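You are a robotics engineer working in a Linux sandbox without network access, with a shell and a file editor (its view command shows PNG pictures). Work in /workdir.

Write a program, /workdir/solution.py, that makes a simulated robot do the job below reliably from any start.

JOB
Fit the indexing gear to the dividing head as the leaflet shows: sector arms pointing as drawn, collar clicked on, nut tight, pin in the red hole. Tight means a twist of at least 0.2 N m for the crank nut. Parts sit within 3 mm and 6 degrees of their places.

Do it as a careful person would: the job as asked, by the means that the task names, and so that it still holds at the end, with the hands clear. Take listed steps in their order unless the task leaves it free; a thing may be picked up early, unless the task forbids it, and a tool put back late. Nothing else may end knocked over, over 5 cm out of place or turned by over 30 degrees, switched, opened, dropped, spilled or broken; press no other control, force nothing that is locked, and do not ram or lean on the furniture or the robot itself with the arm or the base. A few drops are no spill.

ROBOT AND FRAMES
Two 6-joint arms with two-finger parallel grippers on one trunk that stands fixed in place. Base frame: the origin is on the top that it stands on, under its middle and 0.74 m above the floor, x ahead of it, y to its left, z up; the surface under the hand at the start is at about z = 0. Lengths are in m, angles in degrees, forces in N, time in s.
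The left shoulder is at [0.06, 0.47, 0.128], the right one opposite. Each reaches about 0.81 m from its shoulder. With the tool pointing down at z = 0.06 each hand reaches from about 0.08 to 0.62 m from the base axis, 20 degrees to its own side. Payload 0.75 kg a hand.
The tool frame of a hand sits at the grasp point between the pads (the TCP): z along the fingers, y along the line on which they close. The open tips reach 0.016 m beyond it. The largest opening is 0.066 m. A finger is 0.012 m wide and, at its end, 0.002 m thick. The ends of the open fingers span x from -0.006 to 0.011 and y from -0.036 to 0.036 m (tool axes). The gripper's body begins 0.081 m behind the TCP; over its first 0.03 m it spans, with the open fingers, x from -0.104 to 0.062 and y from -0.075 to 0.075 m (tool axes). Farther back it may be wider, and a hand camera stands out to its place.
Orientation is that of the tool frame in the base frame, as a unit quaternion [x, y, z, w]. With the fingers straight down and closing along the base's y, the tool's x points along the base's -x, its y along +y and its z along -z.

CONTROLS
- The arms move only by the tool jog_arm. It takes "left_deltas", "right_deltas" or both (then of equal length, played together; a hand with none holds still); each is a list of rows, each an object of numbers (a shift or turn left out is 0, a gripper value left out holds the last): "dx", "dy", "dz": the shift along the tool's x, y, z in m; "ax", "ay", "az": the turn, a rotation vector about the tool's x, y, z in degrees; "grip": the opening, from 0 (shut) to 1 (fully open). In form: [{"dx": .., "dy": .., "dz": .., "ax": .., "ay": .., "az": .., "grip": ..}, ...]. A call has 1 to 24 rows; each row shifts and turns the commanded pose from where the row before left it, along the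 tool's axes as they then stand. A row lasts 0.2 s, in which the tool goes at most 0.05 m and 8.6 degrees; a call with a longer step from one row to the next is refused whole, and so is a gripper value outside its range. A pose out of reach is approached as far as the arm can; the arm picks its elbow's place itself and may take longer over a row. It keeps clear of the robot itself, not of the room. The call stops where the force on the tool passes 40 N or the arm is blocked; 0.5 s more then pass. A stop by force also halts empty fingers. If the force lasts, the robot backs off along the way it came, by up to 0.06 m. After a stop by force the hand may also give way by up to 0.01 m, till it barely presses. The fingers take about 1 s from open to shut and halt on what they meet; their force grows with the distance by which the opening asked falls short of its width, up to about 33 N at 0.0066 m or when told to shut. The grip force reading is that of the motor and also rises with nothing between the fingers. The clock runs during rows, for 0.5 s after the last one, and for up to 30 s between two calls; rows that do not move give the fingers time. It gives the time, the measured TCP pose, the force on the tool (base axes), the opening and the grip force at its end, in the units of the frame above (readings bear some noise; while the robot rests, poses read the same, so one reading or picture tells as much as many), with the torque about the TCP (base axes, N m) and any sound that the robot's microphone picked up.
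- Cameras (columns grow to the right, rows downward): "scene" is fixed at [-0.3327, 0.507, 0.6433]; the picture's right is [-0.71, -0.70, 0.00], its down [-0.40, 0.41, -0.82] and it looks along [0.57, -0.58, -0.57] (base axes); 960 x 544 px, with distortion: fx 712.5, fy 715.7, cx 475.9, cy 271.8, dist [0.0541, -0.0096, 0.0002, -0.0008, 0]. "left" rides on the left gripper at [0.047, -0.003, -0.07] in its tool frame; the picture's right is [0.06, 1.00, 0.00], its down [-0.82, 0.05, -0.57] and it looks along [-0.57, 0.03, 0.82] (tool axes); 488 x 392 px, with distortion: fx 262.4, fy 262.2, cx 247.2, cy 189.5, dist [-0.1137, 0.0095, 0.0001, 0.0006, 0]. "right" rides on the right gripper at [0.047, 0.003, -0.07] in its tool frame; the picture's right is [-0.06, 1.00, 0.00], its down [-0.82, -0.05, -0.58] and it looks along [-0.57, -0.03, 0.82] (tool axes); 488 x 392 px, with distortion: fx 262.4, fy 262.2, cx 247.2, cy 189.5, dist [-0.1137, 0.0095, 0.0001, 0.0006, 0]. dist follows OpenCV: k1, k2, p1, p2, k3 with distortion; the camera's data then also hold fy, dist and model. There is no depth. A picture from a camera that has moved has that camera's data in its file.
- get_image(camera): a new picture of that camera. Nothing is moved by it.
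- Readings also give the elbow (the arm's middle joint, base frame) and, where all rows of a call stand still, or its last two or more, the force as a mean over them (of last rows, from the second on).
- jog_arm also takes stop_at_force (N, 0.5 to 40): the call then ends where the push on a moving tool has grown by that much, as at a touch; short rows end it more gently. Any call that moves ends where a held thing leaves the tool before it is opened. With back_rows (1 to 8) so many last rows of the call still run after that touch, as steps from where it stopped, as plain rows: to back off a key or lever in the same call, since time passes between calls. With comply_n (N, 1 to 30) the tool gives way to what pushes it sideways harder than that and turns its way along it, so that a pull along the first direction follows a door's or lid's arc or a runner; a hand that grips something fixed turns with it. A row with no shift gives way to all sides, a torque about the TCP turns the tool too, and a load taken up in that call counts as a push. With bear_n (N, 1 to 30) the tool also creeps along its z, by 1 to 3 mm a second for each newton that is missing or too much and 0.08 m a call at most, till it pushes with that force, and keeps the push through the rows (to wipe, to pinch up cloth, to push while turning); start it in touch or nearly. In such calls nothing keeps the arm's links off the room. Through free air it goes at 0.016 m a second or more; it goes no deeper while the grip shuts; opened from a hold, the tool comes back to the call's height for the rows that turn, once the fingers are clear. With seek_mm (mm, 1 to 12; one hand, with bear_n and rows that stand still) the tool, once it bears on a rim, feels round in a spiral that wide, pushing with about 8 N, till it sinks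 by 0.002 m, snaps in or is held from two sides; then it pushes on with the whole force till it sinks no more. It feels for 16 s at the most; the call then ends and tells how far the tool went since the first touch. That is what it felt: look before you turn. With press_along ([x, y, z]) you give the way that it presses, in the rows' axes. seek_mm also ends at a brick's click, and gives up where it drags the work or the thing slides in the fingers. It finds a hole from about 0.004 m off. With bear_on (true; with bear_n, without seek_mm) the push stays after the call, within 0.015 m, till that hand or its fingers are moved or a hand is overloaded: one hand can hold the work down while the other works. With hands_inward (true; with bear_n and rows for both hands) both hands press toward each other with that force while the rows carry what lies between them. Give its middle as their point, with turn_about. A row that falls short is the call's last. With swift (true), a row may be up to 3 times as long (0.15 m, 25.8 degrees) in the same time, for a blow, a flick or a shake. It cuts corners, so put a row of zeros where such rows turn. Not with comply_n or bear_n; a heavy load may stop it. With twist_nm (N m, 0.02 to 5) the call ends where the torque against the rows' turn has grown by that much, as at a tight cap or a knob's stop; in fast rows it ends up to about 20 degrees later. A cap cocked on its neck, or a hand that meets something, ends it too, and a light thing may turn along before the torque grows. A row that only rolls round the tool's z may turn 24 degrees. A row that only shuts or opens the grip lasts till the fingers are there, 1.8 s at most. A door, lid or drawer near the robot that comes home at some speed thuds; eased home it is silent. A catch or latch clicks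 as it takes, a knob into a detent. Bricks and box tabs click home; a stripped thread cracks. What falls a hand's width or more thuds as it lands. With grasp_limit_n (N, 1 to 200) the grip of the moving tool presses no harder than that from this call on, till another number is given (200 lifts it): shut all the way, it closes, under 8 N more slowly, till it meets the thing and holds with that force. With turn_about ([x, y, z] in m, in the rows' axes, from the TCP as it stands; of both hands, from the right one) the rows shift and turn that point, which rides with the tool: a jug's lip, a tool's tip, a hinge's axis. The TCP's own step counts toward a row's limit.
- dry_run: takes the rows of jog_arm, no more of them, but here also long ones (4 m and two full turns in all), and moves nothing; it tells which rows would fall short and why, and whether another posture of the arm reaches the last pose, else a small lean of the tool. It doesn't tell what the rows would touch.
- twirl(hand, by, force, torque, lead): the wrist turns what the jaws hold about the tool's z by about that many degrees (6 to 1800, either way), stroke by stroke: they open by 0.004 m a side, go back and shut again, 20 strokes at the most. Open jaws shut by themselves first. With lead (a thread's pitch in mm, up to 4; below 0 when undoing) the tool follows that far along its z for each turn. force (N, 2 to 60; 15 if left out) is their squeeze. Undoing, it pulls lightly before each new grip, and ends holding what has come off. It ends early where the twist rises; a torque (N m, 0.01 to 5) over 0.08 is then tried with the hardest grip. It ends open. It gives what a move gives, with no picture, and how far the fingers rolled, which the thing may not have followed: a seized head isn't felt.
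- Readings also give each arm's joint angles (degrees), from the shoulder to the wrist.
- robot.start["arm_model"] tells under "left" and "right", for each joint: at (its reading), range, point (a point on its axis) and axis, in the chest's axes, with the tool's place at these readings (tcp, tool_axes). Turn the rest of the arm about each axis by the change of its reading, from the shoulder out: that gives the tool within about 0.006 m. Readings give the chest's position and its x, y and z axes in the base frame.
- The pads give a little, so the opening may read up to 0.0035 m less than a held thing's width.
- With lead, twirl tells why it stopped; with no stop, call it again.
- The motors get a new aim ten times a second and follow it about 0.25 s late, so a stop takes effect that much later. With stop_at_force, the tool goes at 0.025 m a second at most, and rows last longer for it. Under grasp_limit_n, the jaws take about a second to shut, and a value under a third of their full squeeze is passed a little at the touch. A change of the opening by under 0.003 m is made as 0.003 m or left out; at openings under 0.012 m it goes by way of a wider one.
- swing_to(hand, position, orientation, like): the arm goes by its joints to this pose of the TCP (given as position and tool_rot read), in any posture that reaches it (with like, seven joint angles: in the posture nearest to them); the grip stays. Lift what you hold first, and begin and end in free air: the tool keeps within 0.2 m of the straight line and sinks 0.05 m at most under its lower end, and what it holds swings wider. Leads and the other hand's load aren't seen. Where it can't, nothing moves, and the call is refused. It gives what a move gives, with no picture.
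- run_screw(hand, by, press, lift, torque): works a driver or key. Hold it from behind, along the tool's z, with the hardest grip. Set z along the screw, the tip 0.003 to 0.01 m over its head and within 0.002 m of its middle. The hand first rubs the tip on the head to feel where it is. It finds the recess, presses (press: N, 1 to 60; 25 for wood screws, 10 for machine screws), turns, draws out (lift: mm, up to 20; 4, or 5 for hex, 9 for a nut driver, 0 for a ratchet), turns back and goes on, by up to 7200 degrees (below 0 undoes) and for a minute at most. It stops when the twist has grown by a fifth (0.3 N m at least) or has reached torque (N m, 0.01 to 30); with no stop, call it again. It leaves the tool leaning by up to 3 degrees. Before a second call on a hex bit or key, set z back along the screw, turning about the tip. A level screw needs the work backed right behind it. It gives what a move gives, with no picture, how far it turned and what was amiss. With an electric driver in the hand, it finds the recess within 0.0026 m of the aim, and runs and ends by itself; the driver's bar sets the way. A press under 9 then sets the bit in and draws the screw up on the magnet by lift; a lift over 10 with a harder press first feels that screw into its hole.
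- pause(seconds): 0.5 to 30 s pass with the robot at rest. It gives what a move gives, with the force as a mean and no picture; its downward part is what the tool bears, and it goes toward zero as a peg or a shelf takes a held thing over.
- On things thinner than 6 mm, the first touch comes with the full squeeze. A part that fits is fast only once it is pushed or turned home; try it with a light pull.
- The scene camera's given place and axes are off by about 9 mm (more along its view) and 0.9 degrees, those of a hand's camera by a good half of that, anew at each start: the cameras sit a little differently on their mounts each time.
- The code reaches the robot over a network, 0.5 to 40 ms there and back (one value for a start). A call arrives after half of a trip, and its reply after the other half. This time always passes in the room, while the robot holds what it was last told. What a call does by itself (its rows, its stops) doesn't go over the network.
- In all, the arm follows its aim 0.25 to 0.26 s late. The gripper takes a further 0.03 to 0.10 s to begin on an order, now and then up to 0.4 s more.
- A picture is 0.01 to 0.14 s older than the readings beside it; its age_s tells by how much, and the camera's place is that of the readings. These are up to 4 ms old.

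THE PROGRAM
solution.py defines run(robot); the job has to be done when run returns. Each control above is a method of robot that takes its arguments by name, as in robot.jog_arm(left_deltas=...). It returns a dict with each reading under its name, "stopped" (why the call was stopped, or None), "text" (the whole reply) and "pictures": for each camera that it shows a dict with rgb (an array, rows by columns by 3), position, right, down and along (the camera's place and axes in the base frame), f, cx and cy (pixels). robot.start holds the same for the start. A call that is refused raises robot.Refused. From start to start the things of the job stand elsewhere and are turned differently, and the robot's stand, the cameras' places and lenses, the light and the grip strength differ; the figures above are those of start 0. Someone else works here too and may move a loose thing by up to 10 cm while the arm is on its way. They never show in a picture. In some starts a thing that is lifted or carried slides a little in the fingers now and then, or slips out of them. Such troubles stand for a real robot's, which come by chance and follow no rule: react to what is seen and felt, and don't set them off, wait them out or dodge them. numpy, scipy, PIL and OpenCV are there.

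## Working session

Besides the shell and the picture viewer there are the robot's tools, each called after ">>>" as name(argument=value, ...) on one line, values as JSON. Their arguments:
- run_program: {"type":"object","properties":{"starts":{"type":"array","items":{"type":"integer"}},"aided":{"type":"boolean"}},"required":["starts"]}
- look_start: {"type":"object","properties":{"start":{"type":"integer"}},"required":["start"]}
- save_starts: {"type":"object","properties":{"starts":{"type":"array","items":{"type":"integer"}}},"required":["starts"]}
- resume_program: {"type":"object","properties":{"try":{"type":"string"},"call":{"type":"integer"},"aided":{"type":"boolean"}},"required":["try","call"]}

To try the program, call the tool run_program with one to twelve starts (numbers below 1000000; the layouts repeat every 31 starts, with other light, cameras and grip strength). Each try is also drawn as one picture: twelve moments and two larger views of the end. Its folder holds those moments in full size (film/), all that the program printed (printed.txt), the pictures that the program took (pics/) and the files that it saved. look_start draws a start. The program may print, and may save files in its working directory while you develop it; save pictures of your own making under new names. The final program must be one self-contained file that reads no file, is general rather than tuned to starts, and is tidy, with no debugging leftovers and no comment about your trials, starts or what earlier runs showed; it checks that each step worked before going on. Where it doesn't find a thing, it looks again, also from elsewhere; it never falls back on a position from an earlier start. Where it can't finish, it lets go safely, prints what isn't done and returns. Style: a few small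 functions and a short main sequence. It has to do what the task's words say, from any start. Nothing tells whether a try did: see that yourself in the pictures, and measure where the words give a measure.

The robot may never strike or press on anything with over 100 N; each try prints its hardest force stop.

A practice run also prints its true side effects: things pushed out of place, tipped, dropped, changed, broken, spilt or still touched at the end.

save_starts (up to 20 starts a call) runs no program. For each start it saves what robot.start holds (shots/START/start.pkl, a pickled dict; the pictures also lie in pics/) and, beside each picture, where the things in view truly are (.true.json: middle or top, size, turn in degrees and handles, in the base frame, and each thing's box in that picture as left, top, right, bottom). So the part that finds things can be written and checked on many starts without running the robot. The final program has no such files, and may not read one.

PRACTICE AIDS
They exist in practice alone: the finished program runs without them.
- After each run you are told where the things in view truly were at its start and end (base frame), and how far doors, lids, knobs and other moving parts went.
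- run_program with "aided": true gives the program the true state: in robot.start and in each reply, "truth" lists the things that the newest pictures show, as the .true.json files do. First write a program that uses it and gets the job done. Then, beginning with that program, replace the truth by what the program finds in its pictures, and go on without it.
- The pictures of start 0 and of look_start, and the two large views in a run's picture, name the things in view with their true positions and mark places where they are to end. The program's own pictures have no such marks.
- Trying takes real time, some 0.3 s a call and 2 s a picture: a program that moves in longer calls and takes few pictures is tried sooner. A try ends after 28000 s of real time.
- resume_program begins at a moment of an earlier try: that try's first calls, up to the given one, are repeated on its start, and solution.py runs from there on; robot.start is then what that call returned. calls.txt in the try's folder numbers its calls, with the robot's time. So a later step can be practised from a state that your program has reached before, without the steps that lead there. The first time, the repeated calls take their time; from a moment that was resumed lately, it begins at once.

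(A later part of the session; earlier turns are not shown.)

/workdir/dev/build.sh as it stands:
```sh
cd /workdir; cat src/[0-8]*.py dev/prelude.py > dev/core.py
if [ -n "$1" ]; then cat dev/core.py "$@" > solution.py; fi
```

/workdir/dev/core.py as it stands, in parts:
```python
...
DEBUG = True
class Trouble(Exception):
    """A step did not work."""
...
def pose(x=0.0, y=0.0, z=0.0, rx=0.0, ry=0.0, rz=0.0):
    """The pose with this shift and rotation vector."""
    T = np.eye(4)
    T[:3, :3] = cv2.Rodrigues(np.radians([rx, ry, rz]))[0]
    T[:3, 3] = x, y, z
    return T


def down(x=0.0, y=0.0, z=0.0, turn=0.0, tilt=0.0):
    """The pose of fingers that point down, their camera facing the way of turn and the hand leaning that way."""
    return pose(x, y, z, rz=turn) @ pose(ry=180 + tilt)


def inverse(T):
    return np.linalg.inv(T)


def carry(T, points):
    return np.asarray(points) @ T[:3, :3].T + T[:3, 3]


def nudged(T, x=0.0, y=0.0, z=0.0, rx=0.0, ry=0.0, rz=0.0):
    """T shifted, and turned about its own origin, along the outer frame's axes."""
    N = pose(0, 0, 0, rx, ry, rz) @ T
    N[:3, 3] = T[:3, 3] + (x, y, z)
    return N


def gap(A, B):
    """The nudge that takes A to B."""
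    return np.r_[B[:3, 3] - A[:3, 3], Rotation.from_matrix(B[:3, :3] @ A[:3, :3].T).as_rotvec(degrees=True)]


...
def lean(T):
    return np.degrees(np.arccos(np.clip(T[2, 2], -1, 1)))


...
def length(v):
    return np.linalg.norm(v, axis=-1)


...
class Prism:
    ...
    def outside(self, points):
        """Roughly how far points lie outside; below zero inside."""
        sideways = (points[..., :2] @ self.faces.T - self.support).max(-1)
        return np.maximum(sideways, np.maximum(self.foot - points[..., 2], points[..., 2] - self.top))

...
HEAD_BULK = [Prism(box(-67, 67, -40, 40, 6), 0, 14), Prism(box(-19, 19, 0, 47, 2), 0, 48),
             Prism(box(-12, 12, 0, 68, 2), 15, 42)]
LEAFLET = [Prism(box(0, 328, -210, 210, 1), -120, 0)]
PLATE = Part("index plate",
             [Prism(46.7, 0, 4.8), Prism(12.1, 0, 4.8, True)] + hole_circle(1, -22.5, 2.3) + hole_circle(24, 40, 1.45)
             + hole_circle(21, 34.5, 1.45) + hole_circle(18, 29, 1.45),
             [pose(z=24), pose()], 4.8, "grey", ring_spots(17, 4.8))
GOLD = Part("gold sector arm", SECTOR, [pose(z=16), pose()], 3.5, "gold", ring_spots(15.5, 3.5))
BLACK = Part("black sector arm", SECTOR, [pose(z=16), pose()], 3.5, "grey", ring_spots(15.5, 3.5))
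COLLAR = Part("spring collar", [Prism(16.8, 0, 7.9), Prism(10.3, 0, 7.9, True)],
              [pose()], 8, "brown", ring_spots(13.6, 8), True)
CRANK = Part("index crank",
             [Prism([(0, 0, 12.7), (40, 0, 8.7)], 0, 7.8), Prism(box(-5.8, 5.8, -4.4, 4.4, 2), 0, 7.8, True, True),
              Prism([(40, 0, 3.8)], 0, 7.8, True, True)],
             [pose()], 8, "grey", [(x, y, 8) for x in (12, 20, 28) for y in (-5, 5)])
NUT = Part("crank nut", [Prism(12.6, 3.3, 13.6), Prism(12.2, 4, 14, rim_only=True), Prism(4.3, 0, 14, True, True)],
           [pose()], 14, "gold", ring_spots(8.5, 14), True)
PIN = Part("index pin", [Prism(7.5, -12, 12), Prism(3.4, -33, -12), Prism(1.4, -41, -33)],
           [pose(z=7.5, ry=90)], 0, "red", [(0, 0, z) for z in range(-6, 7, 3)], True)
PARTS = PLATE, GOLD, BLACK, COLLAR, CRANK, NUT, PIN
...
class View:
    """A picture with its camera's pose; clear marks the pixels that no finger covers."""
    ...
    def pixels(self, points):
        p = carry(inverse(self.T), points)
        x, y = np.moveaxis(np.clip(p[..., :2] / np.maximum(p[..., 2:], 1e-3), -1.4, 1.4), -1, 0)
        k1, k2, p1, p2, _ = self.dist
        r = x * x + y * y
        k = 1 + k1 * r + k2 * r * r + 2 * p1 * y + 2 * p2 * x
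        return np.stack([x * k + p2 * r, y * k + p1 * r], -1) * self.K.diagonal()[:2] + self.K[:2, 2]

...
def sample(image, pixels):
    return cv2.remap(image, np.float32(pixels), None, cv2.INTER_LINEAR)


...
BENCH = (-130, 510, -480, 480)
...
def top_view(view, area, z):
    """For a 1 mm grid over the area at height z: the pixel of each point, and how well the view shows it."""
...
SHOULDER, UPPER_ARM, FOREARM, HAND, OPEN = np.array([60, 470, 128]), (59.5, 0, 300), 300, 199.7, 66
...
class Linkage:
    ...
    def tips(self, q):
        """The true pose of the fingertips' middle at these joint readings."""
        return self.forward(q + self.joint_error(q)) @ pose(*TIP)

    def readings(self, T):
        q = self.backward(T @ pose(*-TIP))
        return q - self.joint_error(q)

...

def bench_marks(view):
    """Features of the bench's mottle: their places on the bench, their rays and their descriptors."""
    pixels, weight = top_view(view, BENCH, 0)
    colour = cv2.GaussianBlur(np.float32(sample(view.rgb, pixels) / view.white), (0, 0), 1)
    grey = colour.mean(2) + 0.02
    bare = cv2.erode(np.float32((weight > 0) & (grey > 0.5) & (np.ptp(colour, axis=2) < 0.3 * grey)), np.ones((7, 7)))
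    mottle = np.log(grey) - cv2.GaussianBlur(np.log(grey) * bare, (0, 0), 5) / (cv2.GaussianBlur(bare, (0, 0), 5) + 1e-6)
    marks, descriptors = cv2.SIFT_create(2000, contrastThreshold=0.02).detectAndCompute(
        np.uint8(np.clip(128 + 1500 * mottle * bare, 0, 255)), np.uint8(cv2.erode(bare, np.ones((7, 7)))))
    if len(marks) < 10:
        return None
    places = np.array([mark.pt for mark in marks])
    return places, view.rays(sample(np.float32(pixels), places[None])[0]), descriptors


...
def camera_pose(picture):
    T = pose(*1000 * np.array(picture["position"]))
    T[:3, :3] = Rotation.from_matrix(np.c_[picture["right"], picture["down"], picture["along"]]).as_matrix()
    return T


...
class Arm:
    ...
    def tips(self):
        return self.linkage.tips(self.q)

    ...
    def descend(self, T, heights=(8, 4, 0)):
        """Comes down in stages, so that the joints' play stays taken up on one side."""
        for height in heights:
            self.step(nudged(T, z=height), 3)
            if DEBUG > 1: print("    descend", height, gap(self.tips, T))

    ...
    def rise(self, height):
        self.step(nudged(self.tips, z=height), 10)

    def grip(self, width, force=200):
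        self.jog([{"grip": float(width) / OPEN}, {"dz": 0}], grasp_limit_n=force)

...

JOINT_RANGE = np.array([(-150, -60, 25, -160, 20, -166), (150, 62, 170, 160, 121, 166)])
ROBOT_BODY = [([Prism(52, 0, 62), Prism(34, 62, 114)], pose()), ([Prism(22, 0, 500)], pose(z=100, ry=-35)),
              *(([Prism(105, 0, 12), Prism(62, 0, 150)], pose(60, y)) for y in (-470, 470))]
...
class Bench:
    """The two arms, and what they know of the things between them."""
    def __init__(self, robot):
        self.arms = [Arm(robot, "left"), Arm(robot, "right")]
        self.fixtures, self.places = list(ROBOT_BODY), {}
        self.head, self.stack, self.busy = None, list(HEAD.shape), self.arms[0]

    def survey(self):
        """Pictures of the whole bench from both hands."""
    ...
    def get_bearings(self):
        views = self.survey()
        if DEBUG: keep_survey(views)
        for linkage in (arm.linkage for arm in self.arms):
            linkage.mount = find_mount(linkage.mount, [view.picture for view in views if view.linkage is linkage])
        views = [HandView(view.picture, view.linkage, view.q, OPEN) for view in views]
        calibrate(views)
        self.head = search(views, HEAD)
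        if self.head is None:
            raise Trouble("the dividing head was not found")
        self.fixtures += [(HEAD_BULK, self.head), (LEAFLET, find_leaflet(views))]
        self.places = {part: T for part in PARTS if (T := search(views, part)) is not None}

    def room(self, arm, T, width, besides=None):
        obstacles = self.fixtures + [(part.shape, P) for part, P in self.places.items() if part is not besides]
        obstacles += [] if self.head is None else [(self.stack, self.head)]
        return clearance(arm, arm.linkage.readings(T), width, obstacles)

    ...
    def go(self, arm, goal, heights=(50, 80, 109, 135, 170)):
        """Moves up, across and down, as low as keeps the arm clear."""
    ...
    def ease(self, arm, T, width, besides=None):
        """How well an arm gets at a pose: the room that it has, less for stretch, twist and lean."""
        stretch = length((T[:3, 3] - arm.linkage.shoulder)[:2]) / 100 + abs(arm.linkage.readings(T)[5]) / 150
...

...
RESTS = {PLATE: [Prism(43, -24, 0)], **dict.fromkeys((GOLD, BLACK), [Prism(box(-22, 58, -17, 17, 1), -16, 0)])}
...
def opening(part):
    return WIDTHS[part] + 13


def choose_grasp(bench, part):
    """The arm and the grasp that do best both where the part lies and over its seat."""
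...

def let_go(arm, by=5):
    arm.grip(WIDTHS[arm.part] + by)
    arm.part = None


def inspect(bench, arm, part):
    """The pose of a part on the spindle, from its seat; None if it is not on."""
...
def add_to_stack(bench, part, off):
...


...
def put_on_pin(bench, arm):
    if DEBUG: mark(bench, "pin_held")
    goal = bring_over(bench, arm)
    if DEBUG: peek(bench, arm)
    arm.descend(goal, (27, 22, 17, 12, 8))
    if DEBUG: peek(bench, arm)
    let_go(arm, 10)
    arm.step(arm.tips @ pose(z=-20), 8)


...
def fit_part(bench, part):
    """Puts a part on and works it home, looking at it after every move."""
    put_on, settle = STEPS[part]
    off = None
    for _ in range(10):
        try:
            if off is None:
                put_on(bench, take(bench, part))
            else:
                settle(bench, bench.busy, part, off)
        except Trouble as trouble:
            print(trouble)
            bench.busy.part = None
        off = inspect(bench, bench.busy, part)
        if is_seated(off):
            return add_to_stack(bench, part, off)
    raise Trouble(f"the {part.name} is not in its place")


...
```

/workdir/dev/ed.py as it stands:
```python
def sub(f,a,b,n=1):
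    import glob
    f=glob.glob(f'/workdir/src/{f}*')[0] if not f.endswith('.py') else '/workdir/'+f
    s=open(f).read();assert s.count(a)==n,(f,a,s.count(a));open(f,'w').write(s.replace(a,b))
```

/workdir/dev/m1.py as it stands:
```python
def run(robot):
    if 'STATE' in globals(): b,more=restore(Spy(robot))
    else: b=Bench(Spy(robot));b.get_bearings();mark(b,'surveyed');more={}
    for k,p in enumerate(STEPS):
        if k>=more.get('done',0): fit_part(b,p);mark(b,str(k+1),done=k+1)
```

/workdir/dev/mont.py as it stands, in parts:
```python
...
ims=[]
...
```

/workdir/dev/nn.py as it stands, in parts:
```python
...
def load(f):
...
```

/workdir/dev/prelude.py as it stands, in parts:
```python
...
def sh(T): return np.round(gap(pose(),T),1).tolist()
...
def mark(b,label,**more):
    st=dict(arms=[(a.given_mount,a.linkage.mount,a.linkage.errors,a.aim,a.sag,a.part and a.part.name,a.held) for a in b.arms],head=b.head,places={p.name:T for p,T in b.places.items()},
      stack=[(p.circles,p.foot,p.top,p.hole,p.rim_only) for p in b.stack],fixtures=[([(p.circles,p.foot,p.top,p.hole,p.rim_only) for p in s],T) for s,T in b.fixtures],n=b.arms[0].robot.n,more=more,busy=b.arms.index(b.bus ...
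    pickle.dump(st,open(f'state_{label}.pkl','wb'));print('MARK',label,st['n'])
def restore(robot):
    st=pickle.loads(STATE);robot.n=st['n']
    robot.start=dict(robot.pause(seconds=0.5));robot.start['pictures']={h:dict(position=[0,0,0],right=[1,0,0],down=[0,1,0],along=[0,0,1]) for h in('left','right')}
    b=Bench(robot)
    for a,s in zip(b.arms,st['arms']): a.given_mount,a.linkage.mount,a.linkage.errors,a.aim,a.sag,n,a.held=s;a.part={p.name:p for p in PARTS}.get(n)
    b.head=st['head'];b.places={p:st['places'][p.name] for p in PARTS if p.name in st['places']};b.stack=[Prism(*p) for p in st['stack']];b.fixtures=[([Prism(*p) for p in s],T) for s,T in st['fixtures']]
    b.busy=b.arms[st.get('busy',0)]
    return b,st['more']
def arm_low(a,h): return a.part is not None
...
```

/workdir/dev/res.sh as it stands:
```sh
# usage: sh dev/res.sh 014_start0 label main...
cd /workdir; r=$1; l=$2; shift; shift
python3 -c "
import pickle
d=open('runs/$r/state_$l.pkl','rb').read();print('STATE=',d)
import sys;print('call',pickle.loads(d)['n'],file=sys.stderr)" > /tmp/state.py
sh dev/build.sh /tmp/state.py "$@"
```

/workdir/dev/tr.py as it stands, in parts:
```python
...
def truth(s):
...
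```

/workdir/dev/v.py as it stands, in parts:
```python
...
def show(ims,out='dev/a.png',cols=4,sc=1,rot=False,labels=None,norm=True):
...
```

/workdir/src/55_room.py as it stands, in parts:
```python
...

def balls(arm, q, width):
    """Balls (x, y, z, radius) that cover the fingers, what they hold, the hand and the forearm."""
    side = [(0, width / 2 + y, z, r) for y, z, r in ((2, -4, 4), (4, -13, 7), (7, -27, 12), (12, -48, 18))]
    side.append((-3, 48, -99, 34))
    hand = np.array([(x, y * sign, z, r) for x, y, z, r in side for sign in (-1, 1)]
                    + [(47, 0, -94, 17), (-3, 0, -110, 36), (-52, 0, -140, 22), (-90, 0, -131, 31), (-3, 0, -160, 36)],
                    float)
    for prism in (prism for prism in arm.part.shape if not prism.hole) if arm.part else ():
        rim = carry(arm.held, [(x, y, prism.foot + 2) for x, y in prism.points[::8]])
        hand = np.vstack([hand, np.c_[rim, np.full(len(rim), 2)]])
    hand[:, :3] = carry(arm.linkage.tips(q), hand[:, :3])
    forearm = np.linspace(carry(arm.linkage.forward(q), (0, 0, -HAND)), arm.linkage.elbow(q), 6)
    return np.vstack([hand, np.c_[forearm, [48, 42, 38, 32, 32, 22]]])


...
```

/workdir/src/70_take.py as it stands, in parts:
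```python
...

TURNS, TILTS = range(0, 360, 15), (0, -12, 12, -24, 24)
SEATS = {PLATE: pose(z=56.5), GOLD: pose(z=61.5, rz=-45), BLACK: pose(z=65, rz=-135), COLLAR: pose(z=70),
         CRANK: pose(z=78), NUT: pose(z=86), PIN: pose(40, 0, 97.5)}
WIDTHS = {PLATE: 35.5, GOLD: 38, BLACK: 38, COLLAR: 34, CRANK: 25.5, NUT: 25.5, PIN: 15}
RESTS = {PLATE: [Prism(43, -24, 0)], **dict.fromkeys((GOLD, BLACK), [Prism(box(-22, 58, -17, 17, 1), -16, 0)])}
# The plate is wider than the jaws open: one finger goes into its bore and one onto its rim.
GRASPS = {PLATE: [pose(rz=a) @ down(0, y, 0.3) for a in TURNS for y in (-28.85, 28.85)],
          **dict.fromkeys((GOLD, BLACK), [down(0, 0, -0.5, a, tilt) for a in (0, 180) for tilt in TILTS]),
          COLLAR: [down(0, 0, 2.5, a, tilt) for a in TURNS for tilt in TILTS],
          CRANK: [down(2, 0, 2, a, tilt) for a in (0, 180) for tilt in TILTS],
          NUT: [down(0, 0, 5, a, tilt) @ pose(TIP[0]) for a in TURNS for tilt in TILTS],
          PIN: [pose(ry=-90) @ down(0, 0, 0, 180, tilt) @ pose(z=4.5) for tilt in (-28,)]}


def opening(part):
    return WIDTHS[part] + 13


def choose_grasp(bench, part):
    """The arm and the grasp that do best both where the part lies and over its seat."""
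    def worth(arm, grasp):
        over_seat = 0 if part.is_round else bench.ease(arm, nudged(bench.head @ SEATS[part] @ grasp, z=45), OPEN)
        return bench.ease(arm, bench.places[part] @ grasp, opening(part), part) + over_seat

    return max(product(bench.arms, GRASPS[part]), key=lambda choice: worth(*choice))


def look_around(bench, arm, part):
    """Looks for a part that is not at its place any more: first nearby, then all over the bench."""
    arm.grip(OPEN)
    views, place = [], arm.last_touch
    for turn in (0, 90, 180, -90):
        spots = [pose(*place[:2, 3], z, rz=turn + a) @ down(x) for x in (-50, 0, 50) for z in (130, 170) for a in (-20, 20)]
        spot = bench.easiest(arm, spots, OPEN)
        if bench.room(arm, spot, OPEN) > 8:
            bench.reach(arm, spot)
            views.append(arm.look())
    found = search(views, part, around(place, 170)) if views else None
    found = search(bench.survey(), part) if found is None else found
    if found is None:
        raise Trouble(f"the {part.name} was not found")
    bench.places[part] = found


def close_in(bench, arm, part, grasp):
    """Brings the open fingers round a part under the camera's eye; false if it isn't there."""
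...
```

>>> resume_program(try="023_start0", call=261, aided=true)

```text
start 0: the program crashed; ended at 873 s after 289 calls; force stops 8, the hardest at 43 N; side effects: none; picture: runs/026_start0/film.png
truly, at the start (base frame, m): index plate middle [0.275, 0.201, 0.027], turned -17.0 degrees; gold sector arm middle [0.323, -0.137, 0.022], turned -106.0 degrees; black sector arm middle [0.301, -0.214, 0.022], turned -106.0 degrees; index crank middle [0.345, 0.005, 0.004], turned 87.0 degrees; index pin middle [0.107, -0.005, 0.008], turned -148.0 degrees; spring collar middle [0.175, 0.25, 0.004], turned 20.0 degrees; crank nut middle [0.08, 0.123, 0.007], turned -113.0 degrees; arm rest middle [0.313, -0.172, 0.008], turned -106.0 degrees; disc rest middle [0.275, 0.201, 0.012], turned -52.0 degrees; leaflet middle [0.522, 0.043, 0.133], turned -88.0 degrees; pin block middle [0.11, -0.3, 0.015], turned -90.0 degrees
truly, at the end (base frame, m): index plate middle [0.19, 0.01, 0.059], turned -89.0 degrees; gold sector arm middle [0.181, 0.0, 0.067], turned -132.0 degrees; black sector arm middle [0.176, 0.011, 0.071], turned 175.0 degrees; index crank middle [0.189, -0.008, 0.082], turned -93.0 degrees; index pin middle [0.107, -0.005, 0.008], turned -148.0 degrees; spring collar middle [0.19, 0.01, 0.074], turned -11.0 degrees; crank nut middle [0.19, 0.01, 0.093], turned -105.0 degrees; arm rest middle [0.313, -0.172, 0.008], turned -106.0 degrees; disc rest middle [0.275, 0.201, 0.012], turned -52.0 degrees; pin block middle [0.11, -0.3, 0.015], turned -90.0 degrees; leaflet middle [0.522, 0.043, 0.133], turned -88.0 degrees
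28.6
   [530 jog_arm] stopped in row 5 (left hand): the force on the tool passed its limit at 40 N (the readings are from after the stop); the commanded pose is now the measured one
  stop [-83.  21.  85.  15.  61. -21.] [-92.  12. 110.  27.  35. -51.]
the left arm was stopped on its way
  head [ 0.2 -0.2  0.  -0.  -0.1  0. ] 0.71
  inspect 25 [0.1, -0.3, 6.9, -1.9, -0.8, 0.3] 0.16 [([0.107, -0.005, 0.008], -148.0, 90, [0.0, 0.015])]
take index pin left [-92.2  19.4 111.   32.2  29.3 -57.6] 28 -28.6
   [535 jog_arm] stopped in row 5 (left hand): the force on the tool passed its limit at 43 N (the readings are from after the stop); the commanded pose is now the measured one
  stop [-83.  21.  85.  16.  60. -22.] [-92.  12. 109.  27.  36. -51.]
the left arm was stopped on its way
  head [ 0.1 -0.   0.  -0.  -0.   0. ] 0.71
  inspect 26 [0.4, -0.5, 5.6, -1.8, -1.9, 0.1] 0.18 [([0.107, -0.005, 0.008], -148.0, 90, [0.0, 0.015])]
take index pin left [-92.2  19.4 111.   32.2  29.3 -57.6] 28 -28.6
   [541 jog_arm] stopped in row 7 (left hand): the force on the tool passed its limit at 40 N (the readings are from after the stop); the commanded pose is now the measured one
  stop [-86.  13.  99.  24.  46. -35.] [-93.  11. 110.  27.  35. -51.]
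the left arm was stopped on its way
  head [-0.   0.3 -0.1 -0.  -0.   0. ] 0.69
  inspect 27 [0.4, -0.3, 5.3, -1.8, -1.9, 0.1] 0.15 [([0.107, -0.005, 0.008], -148.0, 90, [0.0, 0.015])]
take index pin left [-92.2  19.4 111.   32.2  29.3 -57.6] 28 -28.6
   [546 jog_arm] stopped in row 5 (left hand): the force on the tool passed its limit at 40 N (the readings are from after the stop); the commanded pose is now the measured one
  stop [-83.  21.  85.  16.  60. -22.] [-92.  12. 109.  27.  36. -51.]
the left arm was stopped on its way
  head [-0.  -0.3  0.1  0.1  0.1  0. ] 0.7
  inspect 28 [0.3, -0.3, 5.5, -1.6, -1.6, 0.1] 0.16 [([0.107, -0.005, 0.008], -148.0, 90, [0.0, 0.015])]
Traceback (most recent call last):
  File "solution.py", line 1099, in run
    if k>=more.get('done',0): fit_part(b,p);mark(b,str(k+1),done=k+1)
                              ~~~~~~~~^^^^^
  File "solution.py", line 1046, in fit_part
    raise Trouble(f"the {part.name} is not in its place")
<run_path>.Trouble: the index pin is not in its place
```

```bash
cd /workdir && sed -n 5,42p runs/026_start0/printed.txt | cut -c1-200
```

```text
  held [-0.2  0.4 -0.  -0.1 -0.4 -0.1] 0.93 24.5
  grasp [-0.  -0.4 -0.5  0.5  0.  -0.4]
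  over [-74.5  25.9  76.6  -0.2  76.7   4.1] 3
  held [ 0.1 -0.1 -0.1 -0.1 -0.3 -0.1] 0.86 24.5
  head [0.2 0.4 0.3 0.1 0.  0. ] 0.84
  sight 4
  held [ 0.  -0.1 -0.1  0.1 -0.3 -0. ] 0.93 24.5
  peek 5 [0.7, 0.3, 12.7, -0.5, -0.6, 90.2] [([0.19, 0.01, 0.106], -111.0, 1, [0.099, 0.113])]
  held [ 0.1 -0.1 -0.2  0.1 -0.3 -0.2] 0.87 24.5
  peek 6 [0.8, -0.1, 7.0, -0.5, -0.6, 90.1] [([0.19, 0.01, 0.1], -112.0, 0, [0.093, 0.107])]
  head [ 0.  -0.1 -0.5  0.1 -0.3 -0.1] 0.85
  inspect 7 [0.1, 0.5, 8.8, 1.3, -2.0, 2.4] 0.87 [([0.19, 0.01, 0.1], -112.0, 0, [0.093, 0.107])]
on [0.1, -0.4, 86.7] 129.1 130.0 23.0 0.17] (-11.0, 0, [0.092, 0.106])
on [-0.0, -0.6, 86.7] 128.9 130.0 23.6 0.27] (90.0, 0, [0.092, 0.106])
on [0.2, 0.3, 88.0] 129.3 130.0 24.5 0.03] (-168.0, 0, [0.091, 0.105])
on [0.4, 0.8, 88.4] 129.4 130.0 24.5 0.04] (-66.0, 0, [0.09, 0.104])
on [-0.1, -0.2, 89.1] 128.9 130.0 24.7 0.09] (37.0, 0, [0.089, 0.103])
on [0.3, 0.4, 87.7] 128.9 130.0 24.9 0.02] (140.0, 0, [0.088, 0.102])
on [-0.1, -0.5, 87.7] 128.8 130.0 24.5 0.08] (-114.0, 0, [0.087, 0.101])
   [379 jog_arm] stopped in row 7 (left hand): the torque grew by the amount asked; the commanded pose is now the measured one
  stop [ -74.   26.   78.    0.   75. -114.] [-75.  23.  77.  -0.  77. 130.]
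on [-1.8, 1.8, 86.5] -114.3 -114.3 24.5 -0.1] (-127.0, 0, [0.087, 0.101])
MARK nut_down 380
tight [-1.7, 1.9, 86.4] -113.8 -112.8 24.5 0.09] (-128.0, 0, [0.087, 0.101])
tight [-1.8, 1.9, 86.5] -112.1 -111.3 24.5 0.04] (-129.0, 0, [0.087, 0.101])
tight [-1.5, 1.9, 86.5] -110.8 -109.8 24.5 0.07] (-130.0, 0, [0.087, 0.101])
tight [-1.4, 2.1, 86.5] -109.2 -108.3 24.5 0.1] (-132.0, 0, [0.087, 0.101])
tight [-1.6, 2.1, 86.6] -107.5 -106.8 24.5 0.09] (-134.0, 0, [0.087, 0.101])
  head [ 0.4  0.   0.1  0.  -0.3  0. ] 0.86
  inspect 8 [0.4, 0.4, 2.4, 0.5, -3.3, 0.5] 0.88 [([0.19, 0.01, 0.094], -134.0, 0, [0.087, 0.101])]
on [-0.3, -0.8, 86.6] 129.6 130.0 24.7 0.08] (-33.0, 0, [0.086, 0.1])
   [416 jog_arm] stopped in row 21 (left hand): the torque grew by the amount asked; the commanded pose is now the measured one
  stop [-75.  26.  77.   0.  76. -58.] [-75.  25.  77.   0.  76. 130.]
on [-0.2, 0.5, 88.1] -57.6 -57.6 24.5 -0.18] (-104.0, 0, [0.086, 0.1])
MARK nut_down 417
tight [-0.2, 0.4, 88.1] -57.6 -56.1 24.5 0.13] (-104.0, 0, [0.086, 0.1])
tight [0.1, 0.7, 88.3] -56.6 -54.6 24.5 0.25] (-104.0, 0, [0.086, 0.1])
tight [0.1, 0.6, 88.2] -55.2 -53.1 24.5 0.28] (-106.0, 0, [0.086, 0.1])
```

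```bash
cd /workdir && sed -n 43,48p runs/026_start0/printed.txt | cut -c1-200
cat > dev/mock.py <<'E'
from tr import *
import core
core.DEBUG=False
class Fake:
    def __init__(s): s.start=pickle.load(open('/workdir/shots/0/start.pkl','rb'))
def mock(s,upto=None):
    b=Bench(Fake());t=truth(s)
    b.head=pose(140,10,rz=-90) if s==28 else pose(160,40,rz=90) if s==21 else pose(190,10,rz=-90)
    b.fixtures+=[(HEAD_BULK,b.head)]
    if 'leaflet' in t and s!=21:b.fixtures+=[(LEAFLET,t['leaflet']@pose(ry=-54))]
    b.places={p:t[p.name] for p in PARTS if p.name in t}
    for p in PARTS:
        if p is upto: break
        P=b.places.pop(p)
        if p in RESTS:b.fixtures.append((RESTS[p],P))
        add_to_stack(b,p,pose())
    return b
E
cat > /tmp/t.py <<'E'
from mock import *
for s in range(31):
    o=[]
    for p in PARTS[:6]:
        b=mock(s,p);a,G=choose_grasp(b,p);T=b.places[p]@G;r=b.room(a,T,opening(p),p)
        if r<9 or lean(T)<179: o.append('%s r%d t%d'%(p.name,r,180-lean(T)))
    b=mock(s,PIN)
    print(s,o,[int(max(b.room(a,b.places[PIN]@pose(ry=-90)@down(0,0,0,180,t)@pose(z=4.5),28,PIN) for a in b.arms)) for t in(-40,-30,-20,-10,0,10,20)],[int(max(b.room(a,b.places[PIN]@pose(ry=-90)@down(0,0,0,0,t)@pose(z=4.5),28,PIN) for a in b.arms)) for t in(30,0,-20)])
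E
time ./py /tmp/t.py
```

```text
tight [0.0, 0.2, 88.1] -53.7 -51.6 24.5 0.29] (-106.0, 0, [0.086, 0.1])
tight [-0.2, 0.4, 88.4] -52.5 -50.1 24.5 0.33] (-106.0, 0, [0.086, 0.1])
  head [ 0.1  0.1  0.1  0.1 -0.   0.1] 0.79
  inspect 9 [0.4, 0.4, 1.4, 0.8, -3.7, -1.5] 0.84 [([0.19, 0.01, 0.093], -106.0, 0, [0.086, 0.1])]
MARK 6 432
take index pin left [-92.5  19.3 111.3  33.1  29.5 -59.4] 28 -29.3
0 [] [-26, -27, -24, -16, -7, -10, -16] [-28, -8, -14]
1 [] [-1000, -4, 2, 5, 6, 4, 11] [-7, 6, 9]
2 [] [-1000, -1000, 15, 18, 16, -3, -21] [-1000, -1000, 9]
3 [] [9, 27, 30, 32, 32, 32, 30] [20, 33, -1000]
4 ['index crank r7 t0'] [10, 20, -1000, -1000, -1000, 17, 17] [16, 19, 17]
5 [] [-1000, 27, 30, 32, 32, 10, 3] [27, 32, 3]
6 [] [22, 27, 30, 32, 33, 32, 20] [27, 33, 30]
7 ['index crank r5 t0'] [11, -1000, -1000, -1000, -1000, -1000, 18] [3, 32, 22]
8 [] [22, 27, 30, 32, 32, 32, 30] [27, 33, 30]
9 [] [-10, 1, 13, 23, 16, 5, 0] [-3, 17, 1]
10 [] [22, 27, 30, 32, 32, 32, 30] [27, 33, 30]
11 [] [0, 6, 15, 15, 3, -1, -11] [3, 6, -6]
12 [] [22, 27, 30, 32, 32, 32, 30] [27, 33, 30]
13 [] [18, 11, 4, 5, 6, 4, 0] [5, 6, 1]
14 [] [-1000, -1000, 13, 2, -10, -23, -19] [-1000, 18, -3]
15 [] [-1000, -1000, -1000, -1000, -1000, -1000, 30] [27, 32, 30]
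16 ['index crank r-3 t0'] [22, 27, 30, 30, 19, 8, -2] [27, 23, 1]
17 [] [22, 27, 30, 32, 33, 32, 30] [25, 33, 30]
18 [] [-19, -15, -14, -13, -11, -7, -11] [-14, -12, -9]
19 [] [22, 27, 30, 32, 32, 27, 17] [27, 33, 20]
20 [] [-20, -11, 1, 13, 21, 32, 30] [-15, 18, 30]
21 [] [22, 27, 30, 32, 32, 32, 30] [27, 32, 30]
22 [] [21, 18, 15, 8, 6, 3, 0] [18, 6, 0]
23 [] [-14, -8, -4, -4, -7, -8, -1000] [-8, -6, -6]
24 ['index crank r8 t0'] [22, 27, 30, 32, 32, 32, 30] [27, 32, 30]
25 [] [22, 27, 30, 32, 32, 32, 30] [27, 32, 30]
26 [] [-1000, -1000, 30, 32, 33, 32, 25] [-1000, 33, -1000]
27 ['index crank r5 t0'] [-1, 8, 20, -1000, -1000, -1000, -1000] [4, 32, 30]
28 ['crank nut r34 t12'] [-20, -13, -11, -12, -9, -3, 0] [-24, -11, 1]
29 [] [22, 27, 30, 32, 33, 32, 30] [27, 33, 30]
30 ['spring collar r9 t12'] [0, 15, 30, 31, 12, -6, -22] [-36, 32, 7]
real	0m13.674s
user	0m13.754s
sys	0m0.088s
```

```bash
cd /workdir && cat > /tmp/e.py <<'E'
from ed import sub
s=open('src/55_room.py').read()
a=s.index('def balls');b=s.index('    for prism in (prism')
s=s[:a].rstrip('\n')+'''
FINGER_BALLS = np.array([(0, 1.5, -4, 4), (-1, 3.5, -13, 7), (-2, 6, -27, 12), (-4, 11, -48, 19), (-4, 13, -78, 23)])
HAND_BALLS = np.array([*product((-27, -11, 5, 21), np.linspace(-69, 69, 9), (-103, -119), [7]),
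                       (45, 0, -94, 17), (-52, 0, -140, 22), (-90, 0, -131, 31), (-3, 0, -155, 36)])


def balls(arm, q, width):
    """Balls (x, y, z, radius) that cover the fingers, what they hold, the hand and the forearm."""
    hand = np.vstack([HAND_BALLS, *((FINGER_BALLS + (0, width / 2, 0, 0)) * (1, side, 1, 1) for side in (-1, 1))])
'''+s[b:]
open('src/55_room.py','w').write(s)
E
./py /tmp/e.py; sh dev/build.sh; cat > /tmp/t.py <<'E'
from mock import *
from v import show
ims=[]
for s in (0,3,7):
    f=Fake();f.start=pickle.load(open(f'shots/{s}/start.pkl','rb'));b=Bench(f);p=f.start['pictures']['scene'];v=View(p,camera_pose(p))
    for a in b.arms:
        B=balls(a,a.q,66);c=v.pixels(carry(a.tips,(-20,0,-80)));h=150 if a.side=='left' else 100;sc=240/h;o=c-h
        im=cv2.warpAffine(v.rgb,np.array([[sc,0,-o[0]*sc],[0,sc,-o[1]*sc]]),(480,480),flags=cv2.INTER_CUBIC);im=np.uint8(255*np.clip(im/120,0,1)**.6)
        for x in B: cv2.circle(im,tuple(np.int32((v.pixels(x[:3])-o)*sc).tolist()),int(x[3]*p['f']/carry(inverse(v.T),x[:3])[2]*sc),(0,255,255),1)
        ims.append(im)
show(ims[::2]+ims[1::2],cols=3,norm=False)
E
./py /tmp/t.py
```

```text
(no output)
```

View /workdir/dev/a.png

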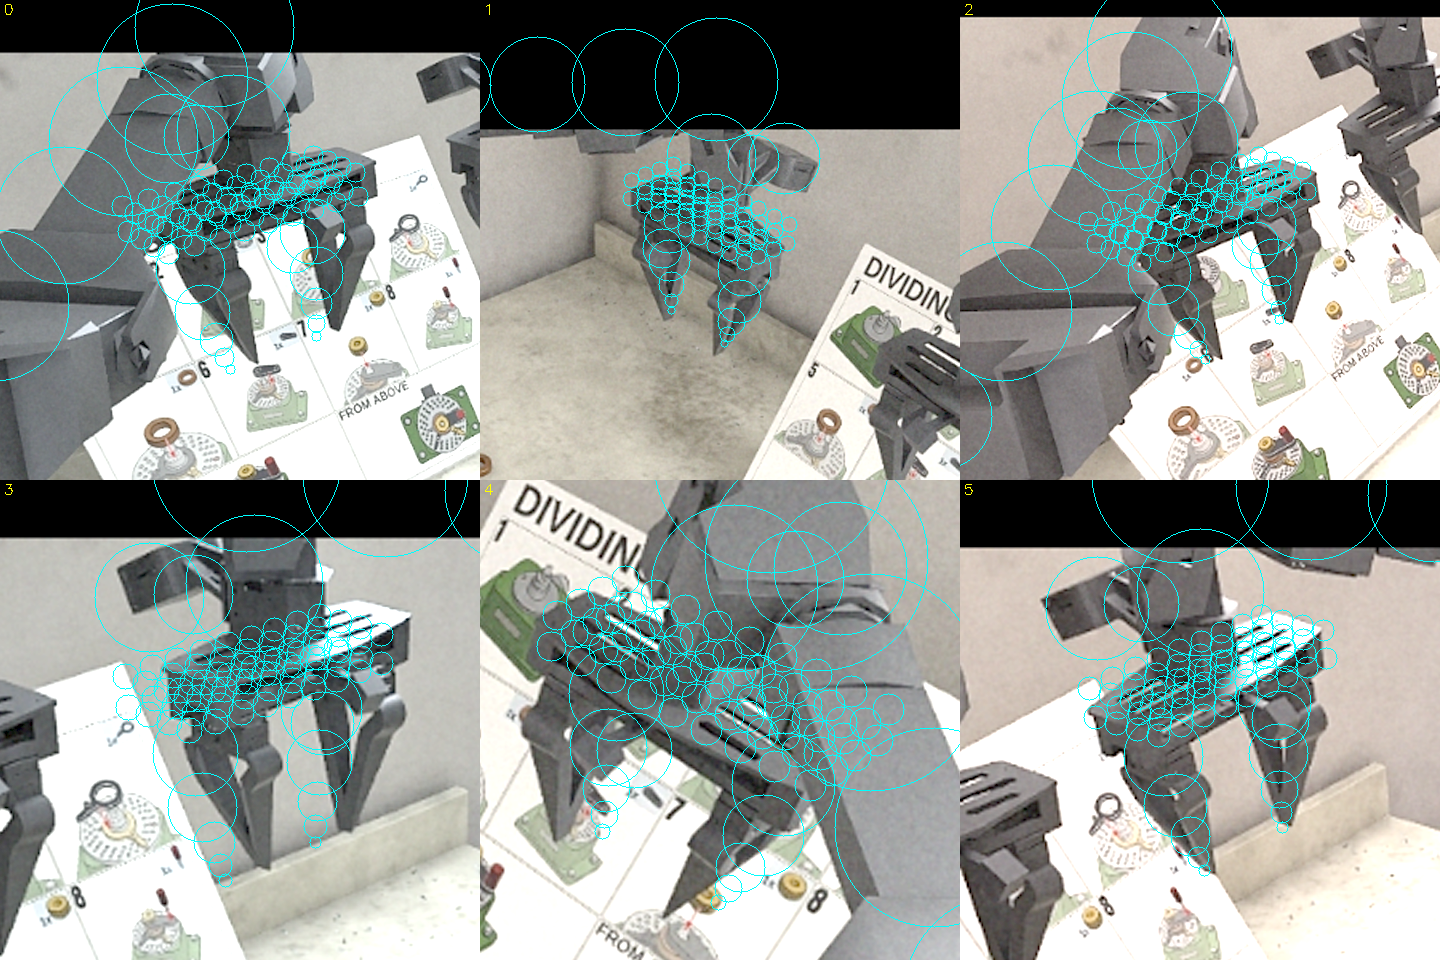

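```bash
cd /workdir && cat > /tmp/e.py <<'E'
from ed import sub
s=open('src/70_take.py').read()
a=s.index('# The plate is wider');b=s.index('def look_around')
s=s[:a]+'''# The plate is wider than the jaws open: one finger goes into its bore and one onto its rim.
# The lying pin is taken aslant from behind, so that the hand can stand it upright and still see its tip.
GRASPS = {PLATE: [pose(rz=a) @ down(0, y, 0.3) for a in TURNS for y in (-28.85, 28.85)],
          **dict.fromkeys((GOLD, BLACK), [down(0, 0, -0.5, a) for a in (0, 180)]),
          COLLAR: [down(0, 0, 2.5, a) for a in TURNS],
          CRANK: [down(2, 0, 2, a) for a in (0, 180)],
          NUT: [down(0, 0, 4, a) for a in TURNS],
          PIN: [pose(ry=-90) @ down(0, 0, 0, 180, -28) @ pose(z=4.5)]}
LEANS = [pose(z=-3, ry=tilt) @ pose(z=3) for tilt in (0, -10, 10, -20, 20, -30, 30)]
MAKESHIFTS = {**{part: [grasp @ T for grasp in GRASPS[part] for T in LEANS] for part in PARTS},
              PIN: [pose(ry=-90) @ down(z=-4.5, turn=a) @ pose(rx=aside) @ T
                    for a in (-15, 0, 15, 165, 180, 195) for aside in (0, -10, 10) for T in LEANS]}


def opening(part):
    return WIDTHS[part] + 12


def choose_grasp(bench, part):
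    """The arm and the grasp that do best both where the part lies and over its seat."""
    def worth(arm, grasp):
        over_seat = 0 if part.is_round else bench.ease(arm, nudged(bench.head @ SEATS[part] @ grasp, z=45), OPEN)
        return bench.ease(arm, bench.places[part] @ grasp, opening(part), part) + over_seat

    for grasps, enough in ((GRASPS[part], 7), (MAKESHIFTS[part], 0)):
        arm, grasp = max(product(bench.arms, grasps), key=lambda choice: worth(*choice))
        if bench.room(arm, bench.places[part] @ grasp, opening(part), part) > enough:
            return arm, grasp
    raise Trouble(f"no hand has room to take the {part.name}")


def lay_down(bench, arm):
    """Lays the held part on a bare spot of the bench, so that it can easily be taken again."""
    def worth(place):
        return sum(bench.ease(arm, place @ grasp, OPEN) for grasp in (inverse(held), GRASPS[part][0]))

    part, held = arm.part, arm.held
    spots = sorted(bench.spots, key=lambda spot: length(spot - arm.tips[:2, 3]))[:25]
    place = max((pose(*spot, rz=a) @ part.rests[-1] for spot in spots for a in TURNS[::2]), key=worth)
    if DEBUG: print("  lay down", sh(place))
    bench.go(arm, nudged(place @ inverse(held), z=25))
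    arm.descend(place @ inverse(held), (10, 4, -1))
    let_go(arm, 12)
    bench.places[part] = place
    arm.rise(30)


def let_go(arm, by):
    arm.grip(WIDTHS[arm.part] + by)
    arm.part = None


'''+s[b:]
open('src/70_take.py','w').write(s)
sub('70','TURNS, TILTS = range(0, 360, 15), (0, -12, 12, -24, 24)','TURNS = range(0, 360, 15)')
sub('70','pose(40, 0, 97.5)','pose(40, 0, 98)')
sub('75','''def let_go(arm, by=5):
    arm.grip(WIDTHS[arm.part] + by)
    arm.part = None


''','')
sub('75','''            bench.busy.part = None
''','''            if bench.busy.part and bench.busy.width > WIDTHS[part] - 6:
                lay_down(bench, bench.busy)
                continue
            bench.busy.part = None
''')
sub('75','''    if DEBUG: mark(bench, "pin_held")
''','''    if length(gap(inverse(arm.held), GRASPS[PIN][0])[3:]) > 12:
        raise Trouble("the index pin has to be taken anew")
    if DEBUG: mark(bench, "pin_held")
''')
sub('55','-160, 20, -166)','-160, 16, -168)')
sub('55','121, 166)','121, 168)')
sub('40','''def bench_marks(view):
    """Features of the bench's mottle: their places on the bench, their rays and their descriptors."""
    pixels, weight = top_view(view, BENCH, 0)
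    colour = cv2.GaussianBlur(np.float32(sample(view.rgb, pixels) / view.white), (0, 0), 1)
    grey = colour.mean(2) + 0.02
    bare = cv2.erode(np.float32((weight > 0) & (grey > 0.5) & (np.ptp(colour, axis=2) < 0.3 * grey)), np.ones((7, 7)))
''','''def bare_bench(view):
    """The bench from above: for each point its pixel, its brightness and whether it is seen to be bare."""
    pixels, weight = top_view(view, BENCH, 0)
    colour = cv2.GaussianBlur(np.float32(sample(view.rgb, pixels) / view.white), (0, 0), 1)
    grey = colour.mean(2) + 0.02
    bare = (weight > 0) & (grey > 0.5) & (np.ptp(colour, axis=2) < 0.3 * grey)
    return pixels, grey, cv2.erode(np.float32(bare), np.ones((7, 7)))


def bare_spots(views):
    """Places on the bench that are bare for some way round."""
    free = cv2.erode(sum(bare_bench(view)[2] for view in views), np.ones((95, 95)), borderValue=0)
    return np.argwhere(free[::30, ::30]) * 30 + BENCH[::2]


def bench_marks(view):
    """Features of the bench's mottle: their places on the bench, their rays and their descriptors."""
    pixels, grey, bare = bare_bench(view)
''')
sub('60','''        self.places = {part: T for''','''        self.spots = bare_spots(views)
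        self.places = {part: T for''')
sub('60','self.fixtures, self.places = list(ROBOT_BODY), {}','self.fixtures, self.places, self.spots = list(ROBOT_BODY), {}, []')
sub('dev/prelude.py',"busy=b.arms.index(b.busy))","busy=b.arms.index(b.busy),spots=b.spots)")
sub('dev/prelude.py',"    return b,st['more']","    b.spots=st.get('spots',np.array([(x,y) for x in(170,230) for y in(-150,130)]))\n    return b,st['more']")
E
./py /tmp/e.py; sh dev/build.sh; cat > /tmp/t.py <<'E'
from mock import *
for s in range(31):
    o=[]
    for p in PARTS[3:]:
        b=mock(s,p)
        try:a,G=choose_grasp(b,p)
        except Trouble as t:o.append(str(t));continue
        T=b.places[p]@G;r=b.room(a,T,opening(p),p)
        if r<9 or not any(G is g for g in GRASPS[p]): o.append('%s r%d t%d'%(p.name,r,180-lean(T)))
    if o:print(s,o)
print(bare_spots(survey('runs/014_start0/survey.pkl')).tolist())
E
time ./py /tmp/t.py; sh dev/res.sh 026_start0 6 dev/m1.py
```

```text
0 ['index pin r3 t10']
1 ['index pin r9 t0']
2 ['index pin r16 t0']
4 ['index pin r26 t0']
7 ['index crank r6 t0', 'index pin r32 t0']
14 ['index pin r18 t0']
15 ['index pin r31 t0']
16 ['no hand has room to take the index crank']
18 ['no hand has room to take the index pin']
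20 ['index pin r17 t0']
23 ['index pin r7 t0']
27 ['index pin r31 t0']
28 ['crank nut r31 t10', 'index pin r12 t10']
30 ['spring collar r9 t10']
[[20, -300], [20, -270], [20, -240], [20, -210], [20, -180], [20, -150], [20, -120], [20, -90], [20, -60], [20, 210], [20, 240], [20, 270], [20, 300], [50, -210], [50, -180], [50, -150], [50, -120], [50, -90], [50, -60], [50, 210], [50, 240], [50, 270], [50, 300], [80, -210], [80, -180], [80, -150], [80, -120], [80, -90], [80, -60], [80, 210], [80, 240], [80, 270], [80, 300], [110, -210], [110, -180], [110, -150], [110, -120], [140, -210], [140, -180], [140, -150], [140, -120], [140, 150], [140, 180], [170, -210], [170, -180], [170, -150], [170, -120], [170, 150], [170, 180], [170, 330], [200, -360], [200, -330], [200, -300], [200, -270], [200, -240], [200, -210], [200, -180], [200, -150], [200, -120], [200, 150], [200, 180], [200, 330], [200, 360], [230, -390], [230, -360], [230, -330], [230, -300], [230, -270], [230, -240], [230, -210], [230, -180], [230, -150], [230, -120], [230, 330], [230, 360], [230, 390], [230, 420], [260, -390], [260, -360], [260, -330], [260, -300], [260, -60], [260, 330], [260, 360], [260, 390], [260, 420], [290, -420], [290, -390], [290, -360], [290, -330], [290, -300], [290, -30], [290, 90], [290, 120], [290, 330], [290, 360], [290, 390], [290, 420], [320, -420], [320, -390], [320, -360], [320, -330], [320, -300], [320, 90], [320, 120], [320, 150], [320, 180], [320, 330], [320, 360], [320, 390], [320, 420], [350, -420], [350, -390], [350, -360], [350, -330], [350, -300], [350, 90], [350, 120], [350, 150], [350, 180], [350, 210], [350, 240], [350, 270], [350, 300], [350, 330], [350, 360], [350, 390], [350, 420], [380, -420], [380, -390], [380, -360], [380, -330], [380, -300], [380, -270], [380, -240],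 [380, -210], [380, 90], [380, 120], [380, 150], [380, 180], [380, 360], [380, 390], [380, 420], [410, -420], [410, -390], [410, -360], [410, -330], [410, -300], [410, -270], [410, -240], [410, -210], [410, -180], [410, -150], [410, -120], [410, -90], [410, -60], [410, -30], [410, 0], [410, 30], [410, 60], [410, 390], [410, 420], [440, -420], [440, -390], [440, -360], [440, -330], [440, -300], [440, -270], [440, -240], [440, -210], [440, -180], [440, -150], [440, 30], [440, 60], [440, 420]]
real	0m20.769s
user	0m26.197s
sys	0m0.507s
call 432
```

```bash
cd /workdir && cat > /tmp/t.py <<'E'
from mock import *
for s,p in((16,CRANK),(18,PIN)):
    b=mock(s,p);print(sh(truth(s)['leaflet']),sh(b.places[p]))
    R=sorted([(b.room(a,b.places[p]@G,opening(p),p),k,j) for k,a in enumerate(b.arms) for j,G in enumerate(MAKESHIFTS[p])])[-2:]
    for r,k,j in R:
        a=b.arms[k];T=b.places[p]@MAKESHIFTS[p][j];B=balls(a,a.linkage.readings(T),opening(p));print(r,a.linkage.readings(T),T[:3,2])
        for n,(shape,S) in enumerate(b.fixtures+[(b.stack,b.head)]):
            d=np.min([x.outside(carry(inverse(S),B[:,:3])) for x in shape if not x.hole],0)-B[:,3]
            if d.min()<8:print('  ',n,d.min(),B[d.argmin()])
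E
./py /tmp/t.py; ./py dev/mont.py dev/a.png 2 0.8 0 shots/16/pics/000_scene.png shots/18/pics/000_scene.png
```

```text
[362.6, 104.1, 0.0, 0.0, 0.0, -3.0] [380.0, -154.7, 0.0, -0.0, -0.0, -179.0]
1.7532557251083745 [  52.4   20.4  107.7  -23.7   41.6 -112.2] [ 0.3  0.  -0.9]
   5 1.7532557251083745 [ 358.3 -125.3   45.9   19. ]
4.932856157177241 [ 56.3  19.5 113.2 -42.9  37.2 -92.1] [ 0.5  0.  -0.9]
   5 4.932856157177241 [ 351.5 -125.4   42.    19. ]
[286.6, 111.1, 0.0, 0.0, 0.0, -3.0] [271.3, -25.5, 7.5, -68.5, 69.8, 68.5]
-2.6901823225341843 [ 64.9  25.8  96.5  -1.9  43.6 141.3] [ 0.1  0.2 -1. ]
   4 6.729924074153956 [249.7 -37.2  25.5  12. ]
   5 -2.6901823225341843 [285.  -22.3   9.5   4. ]
   9 0.8071795436830982 [237.2 -51.5  73.4  23. ]
-2.6901823225340706 [ 65.5  26.6  95.   -2.1  44.4 -38. ] [ 0.1  0.2 -1. ]
   4 5.693046694182151 [248.6 -33.4  26.2  12. ]
   5 -2.6901823225340706 [285.  -22.3   9.5   4. ]
   9 -2.1453187106862757 [240.7 -37.1  46.   19. ]
```

View /workdir/dev/a.png

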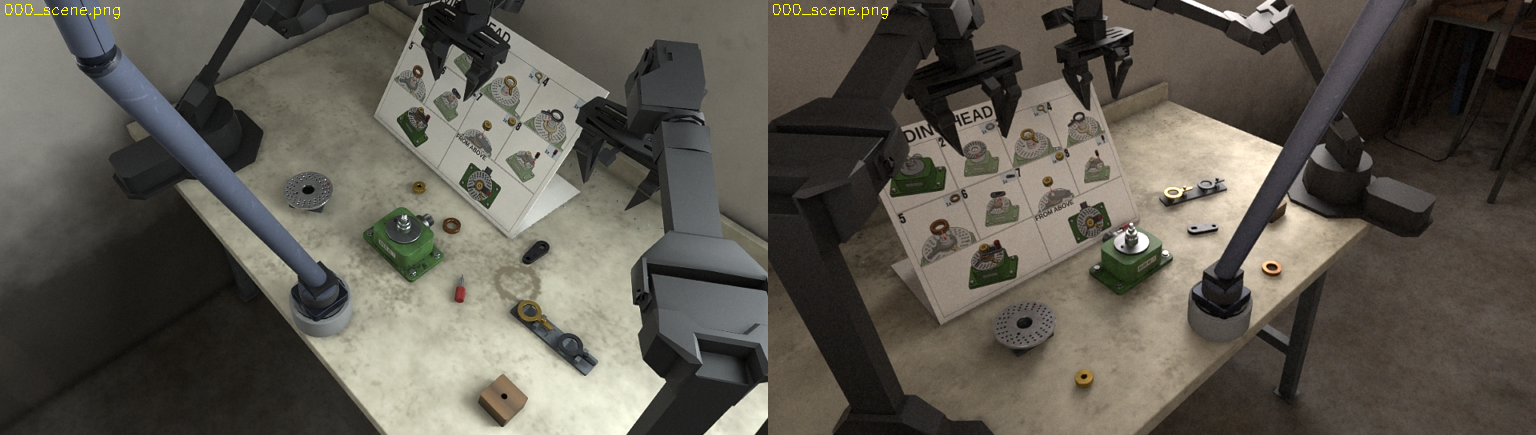

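```bash
cd /workdir && cat > /tmp/e.py <<'E'
from ed import sub
sub('60','''        return min(self.room(arm, T, width, besides), 9) - stretch - (180 - lean(T)) / 4''','''        return np.minimum(self.room(arm, T, width, besides), (3, 6, 12)).sum() - stretch - (180 - lean(T)) / 4''')
sub('70','(MAKESHIFTS[part], 0)','(MAKESHIFTS[part], -3)')
sub('70','''PIN: [pose(ry=-90) @ down(z=-4.5, turn=a) @ pose(rx=aside) @ T
                    for a in (-15, 0, 15, 165, 180, 195) for aside in (0, -10, 10) for T in LEANS]}''','''PIN: [pose(ry=-90) @ down(0, y, -4.5, a) @ pose(rx=aside) @ T for a in (0, 180, -15, 15, 165, 195)
                    for y, aside in product((0, -3, 3), (0, -10, 10)) for T in LEANS]}''')
E
./py /tmp/e.py; sh dev/res.sh 026_start0 6 dev/m1.py
```

```text
call 432
```

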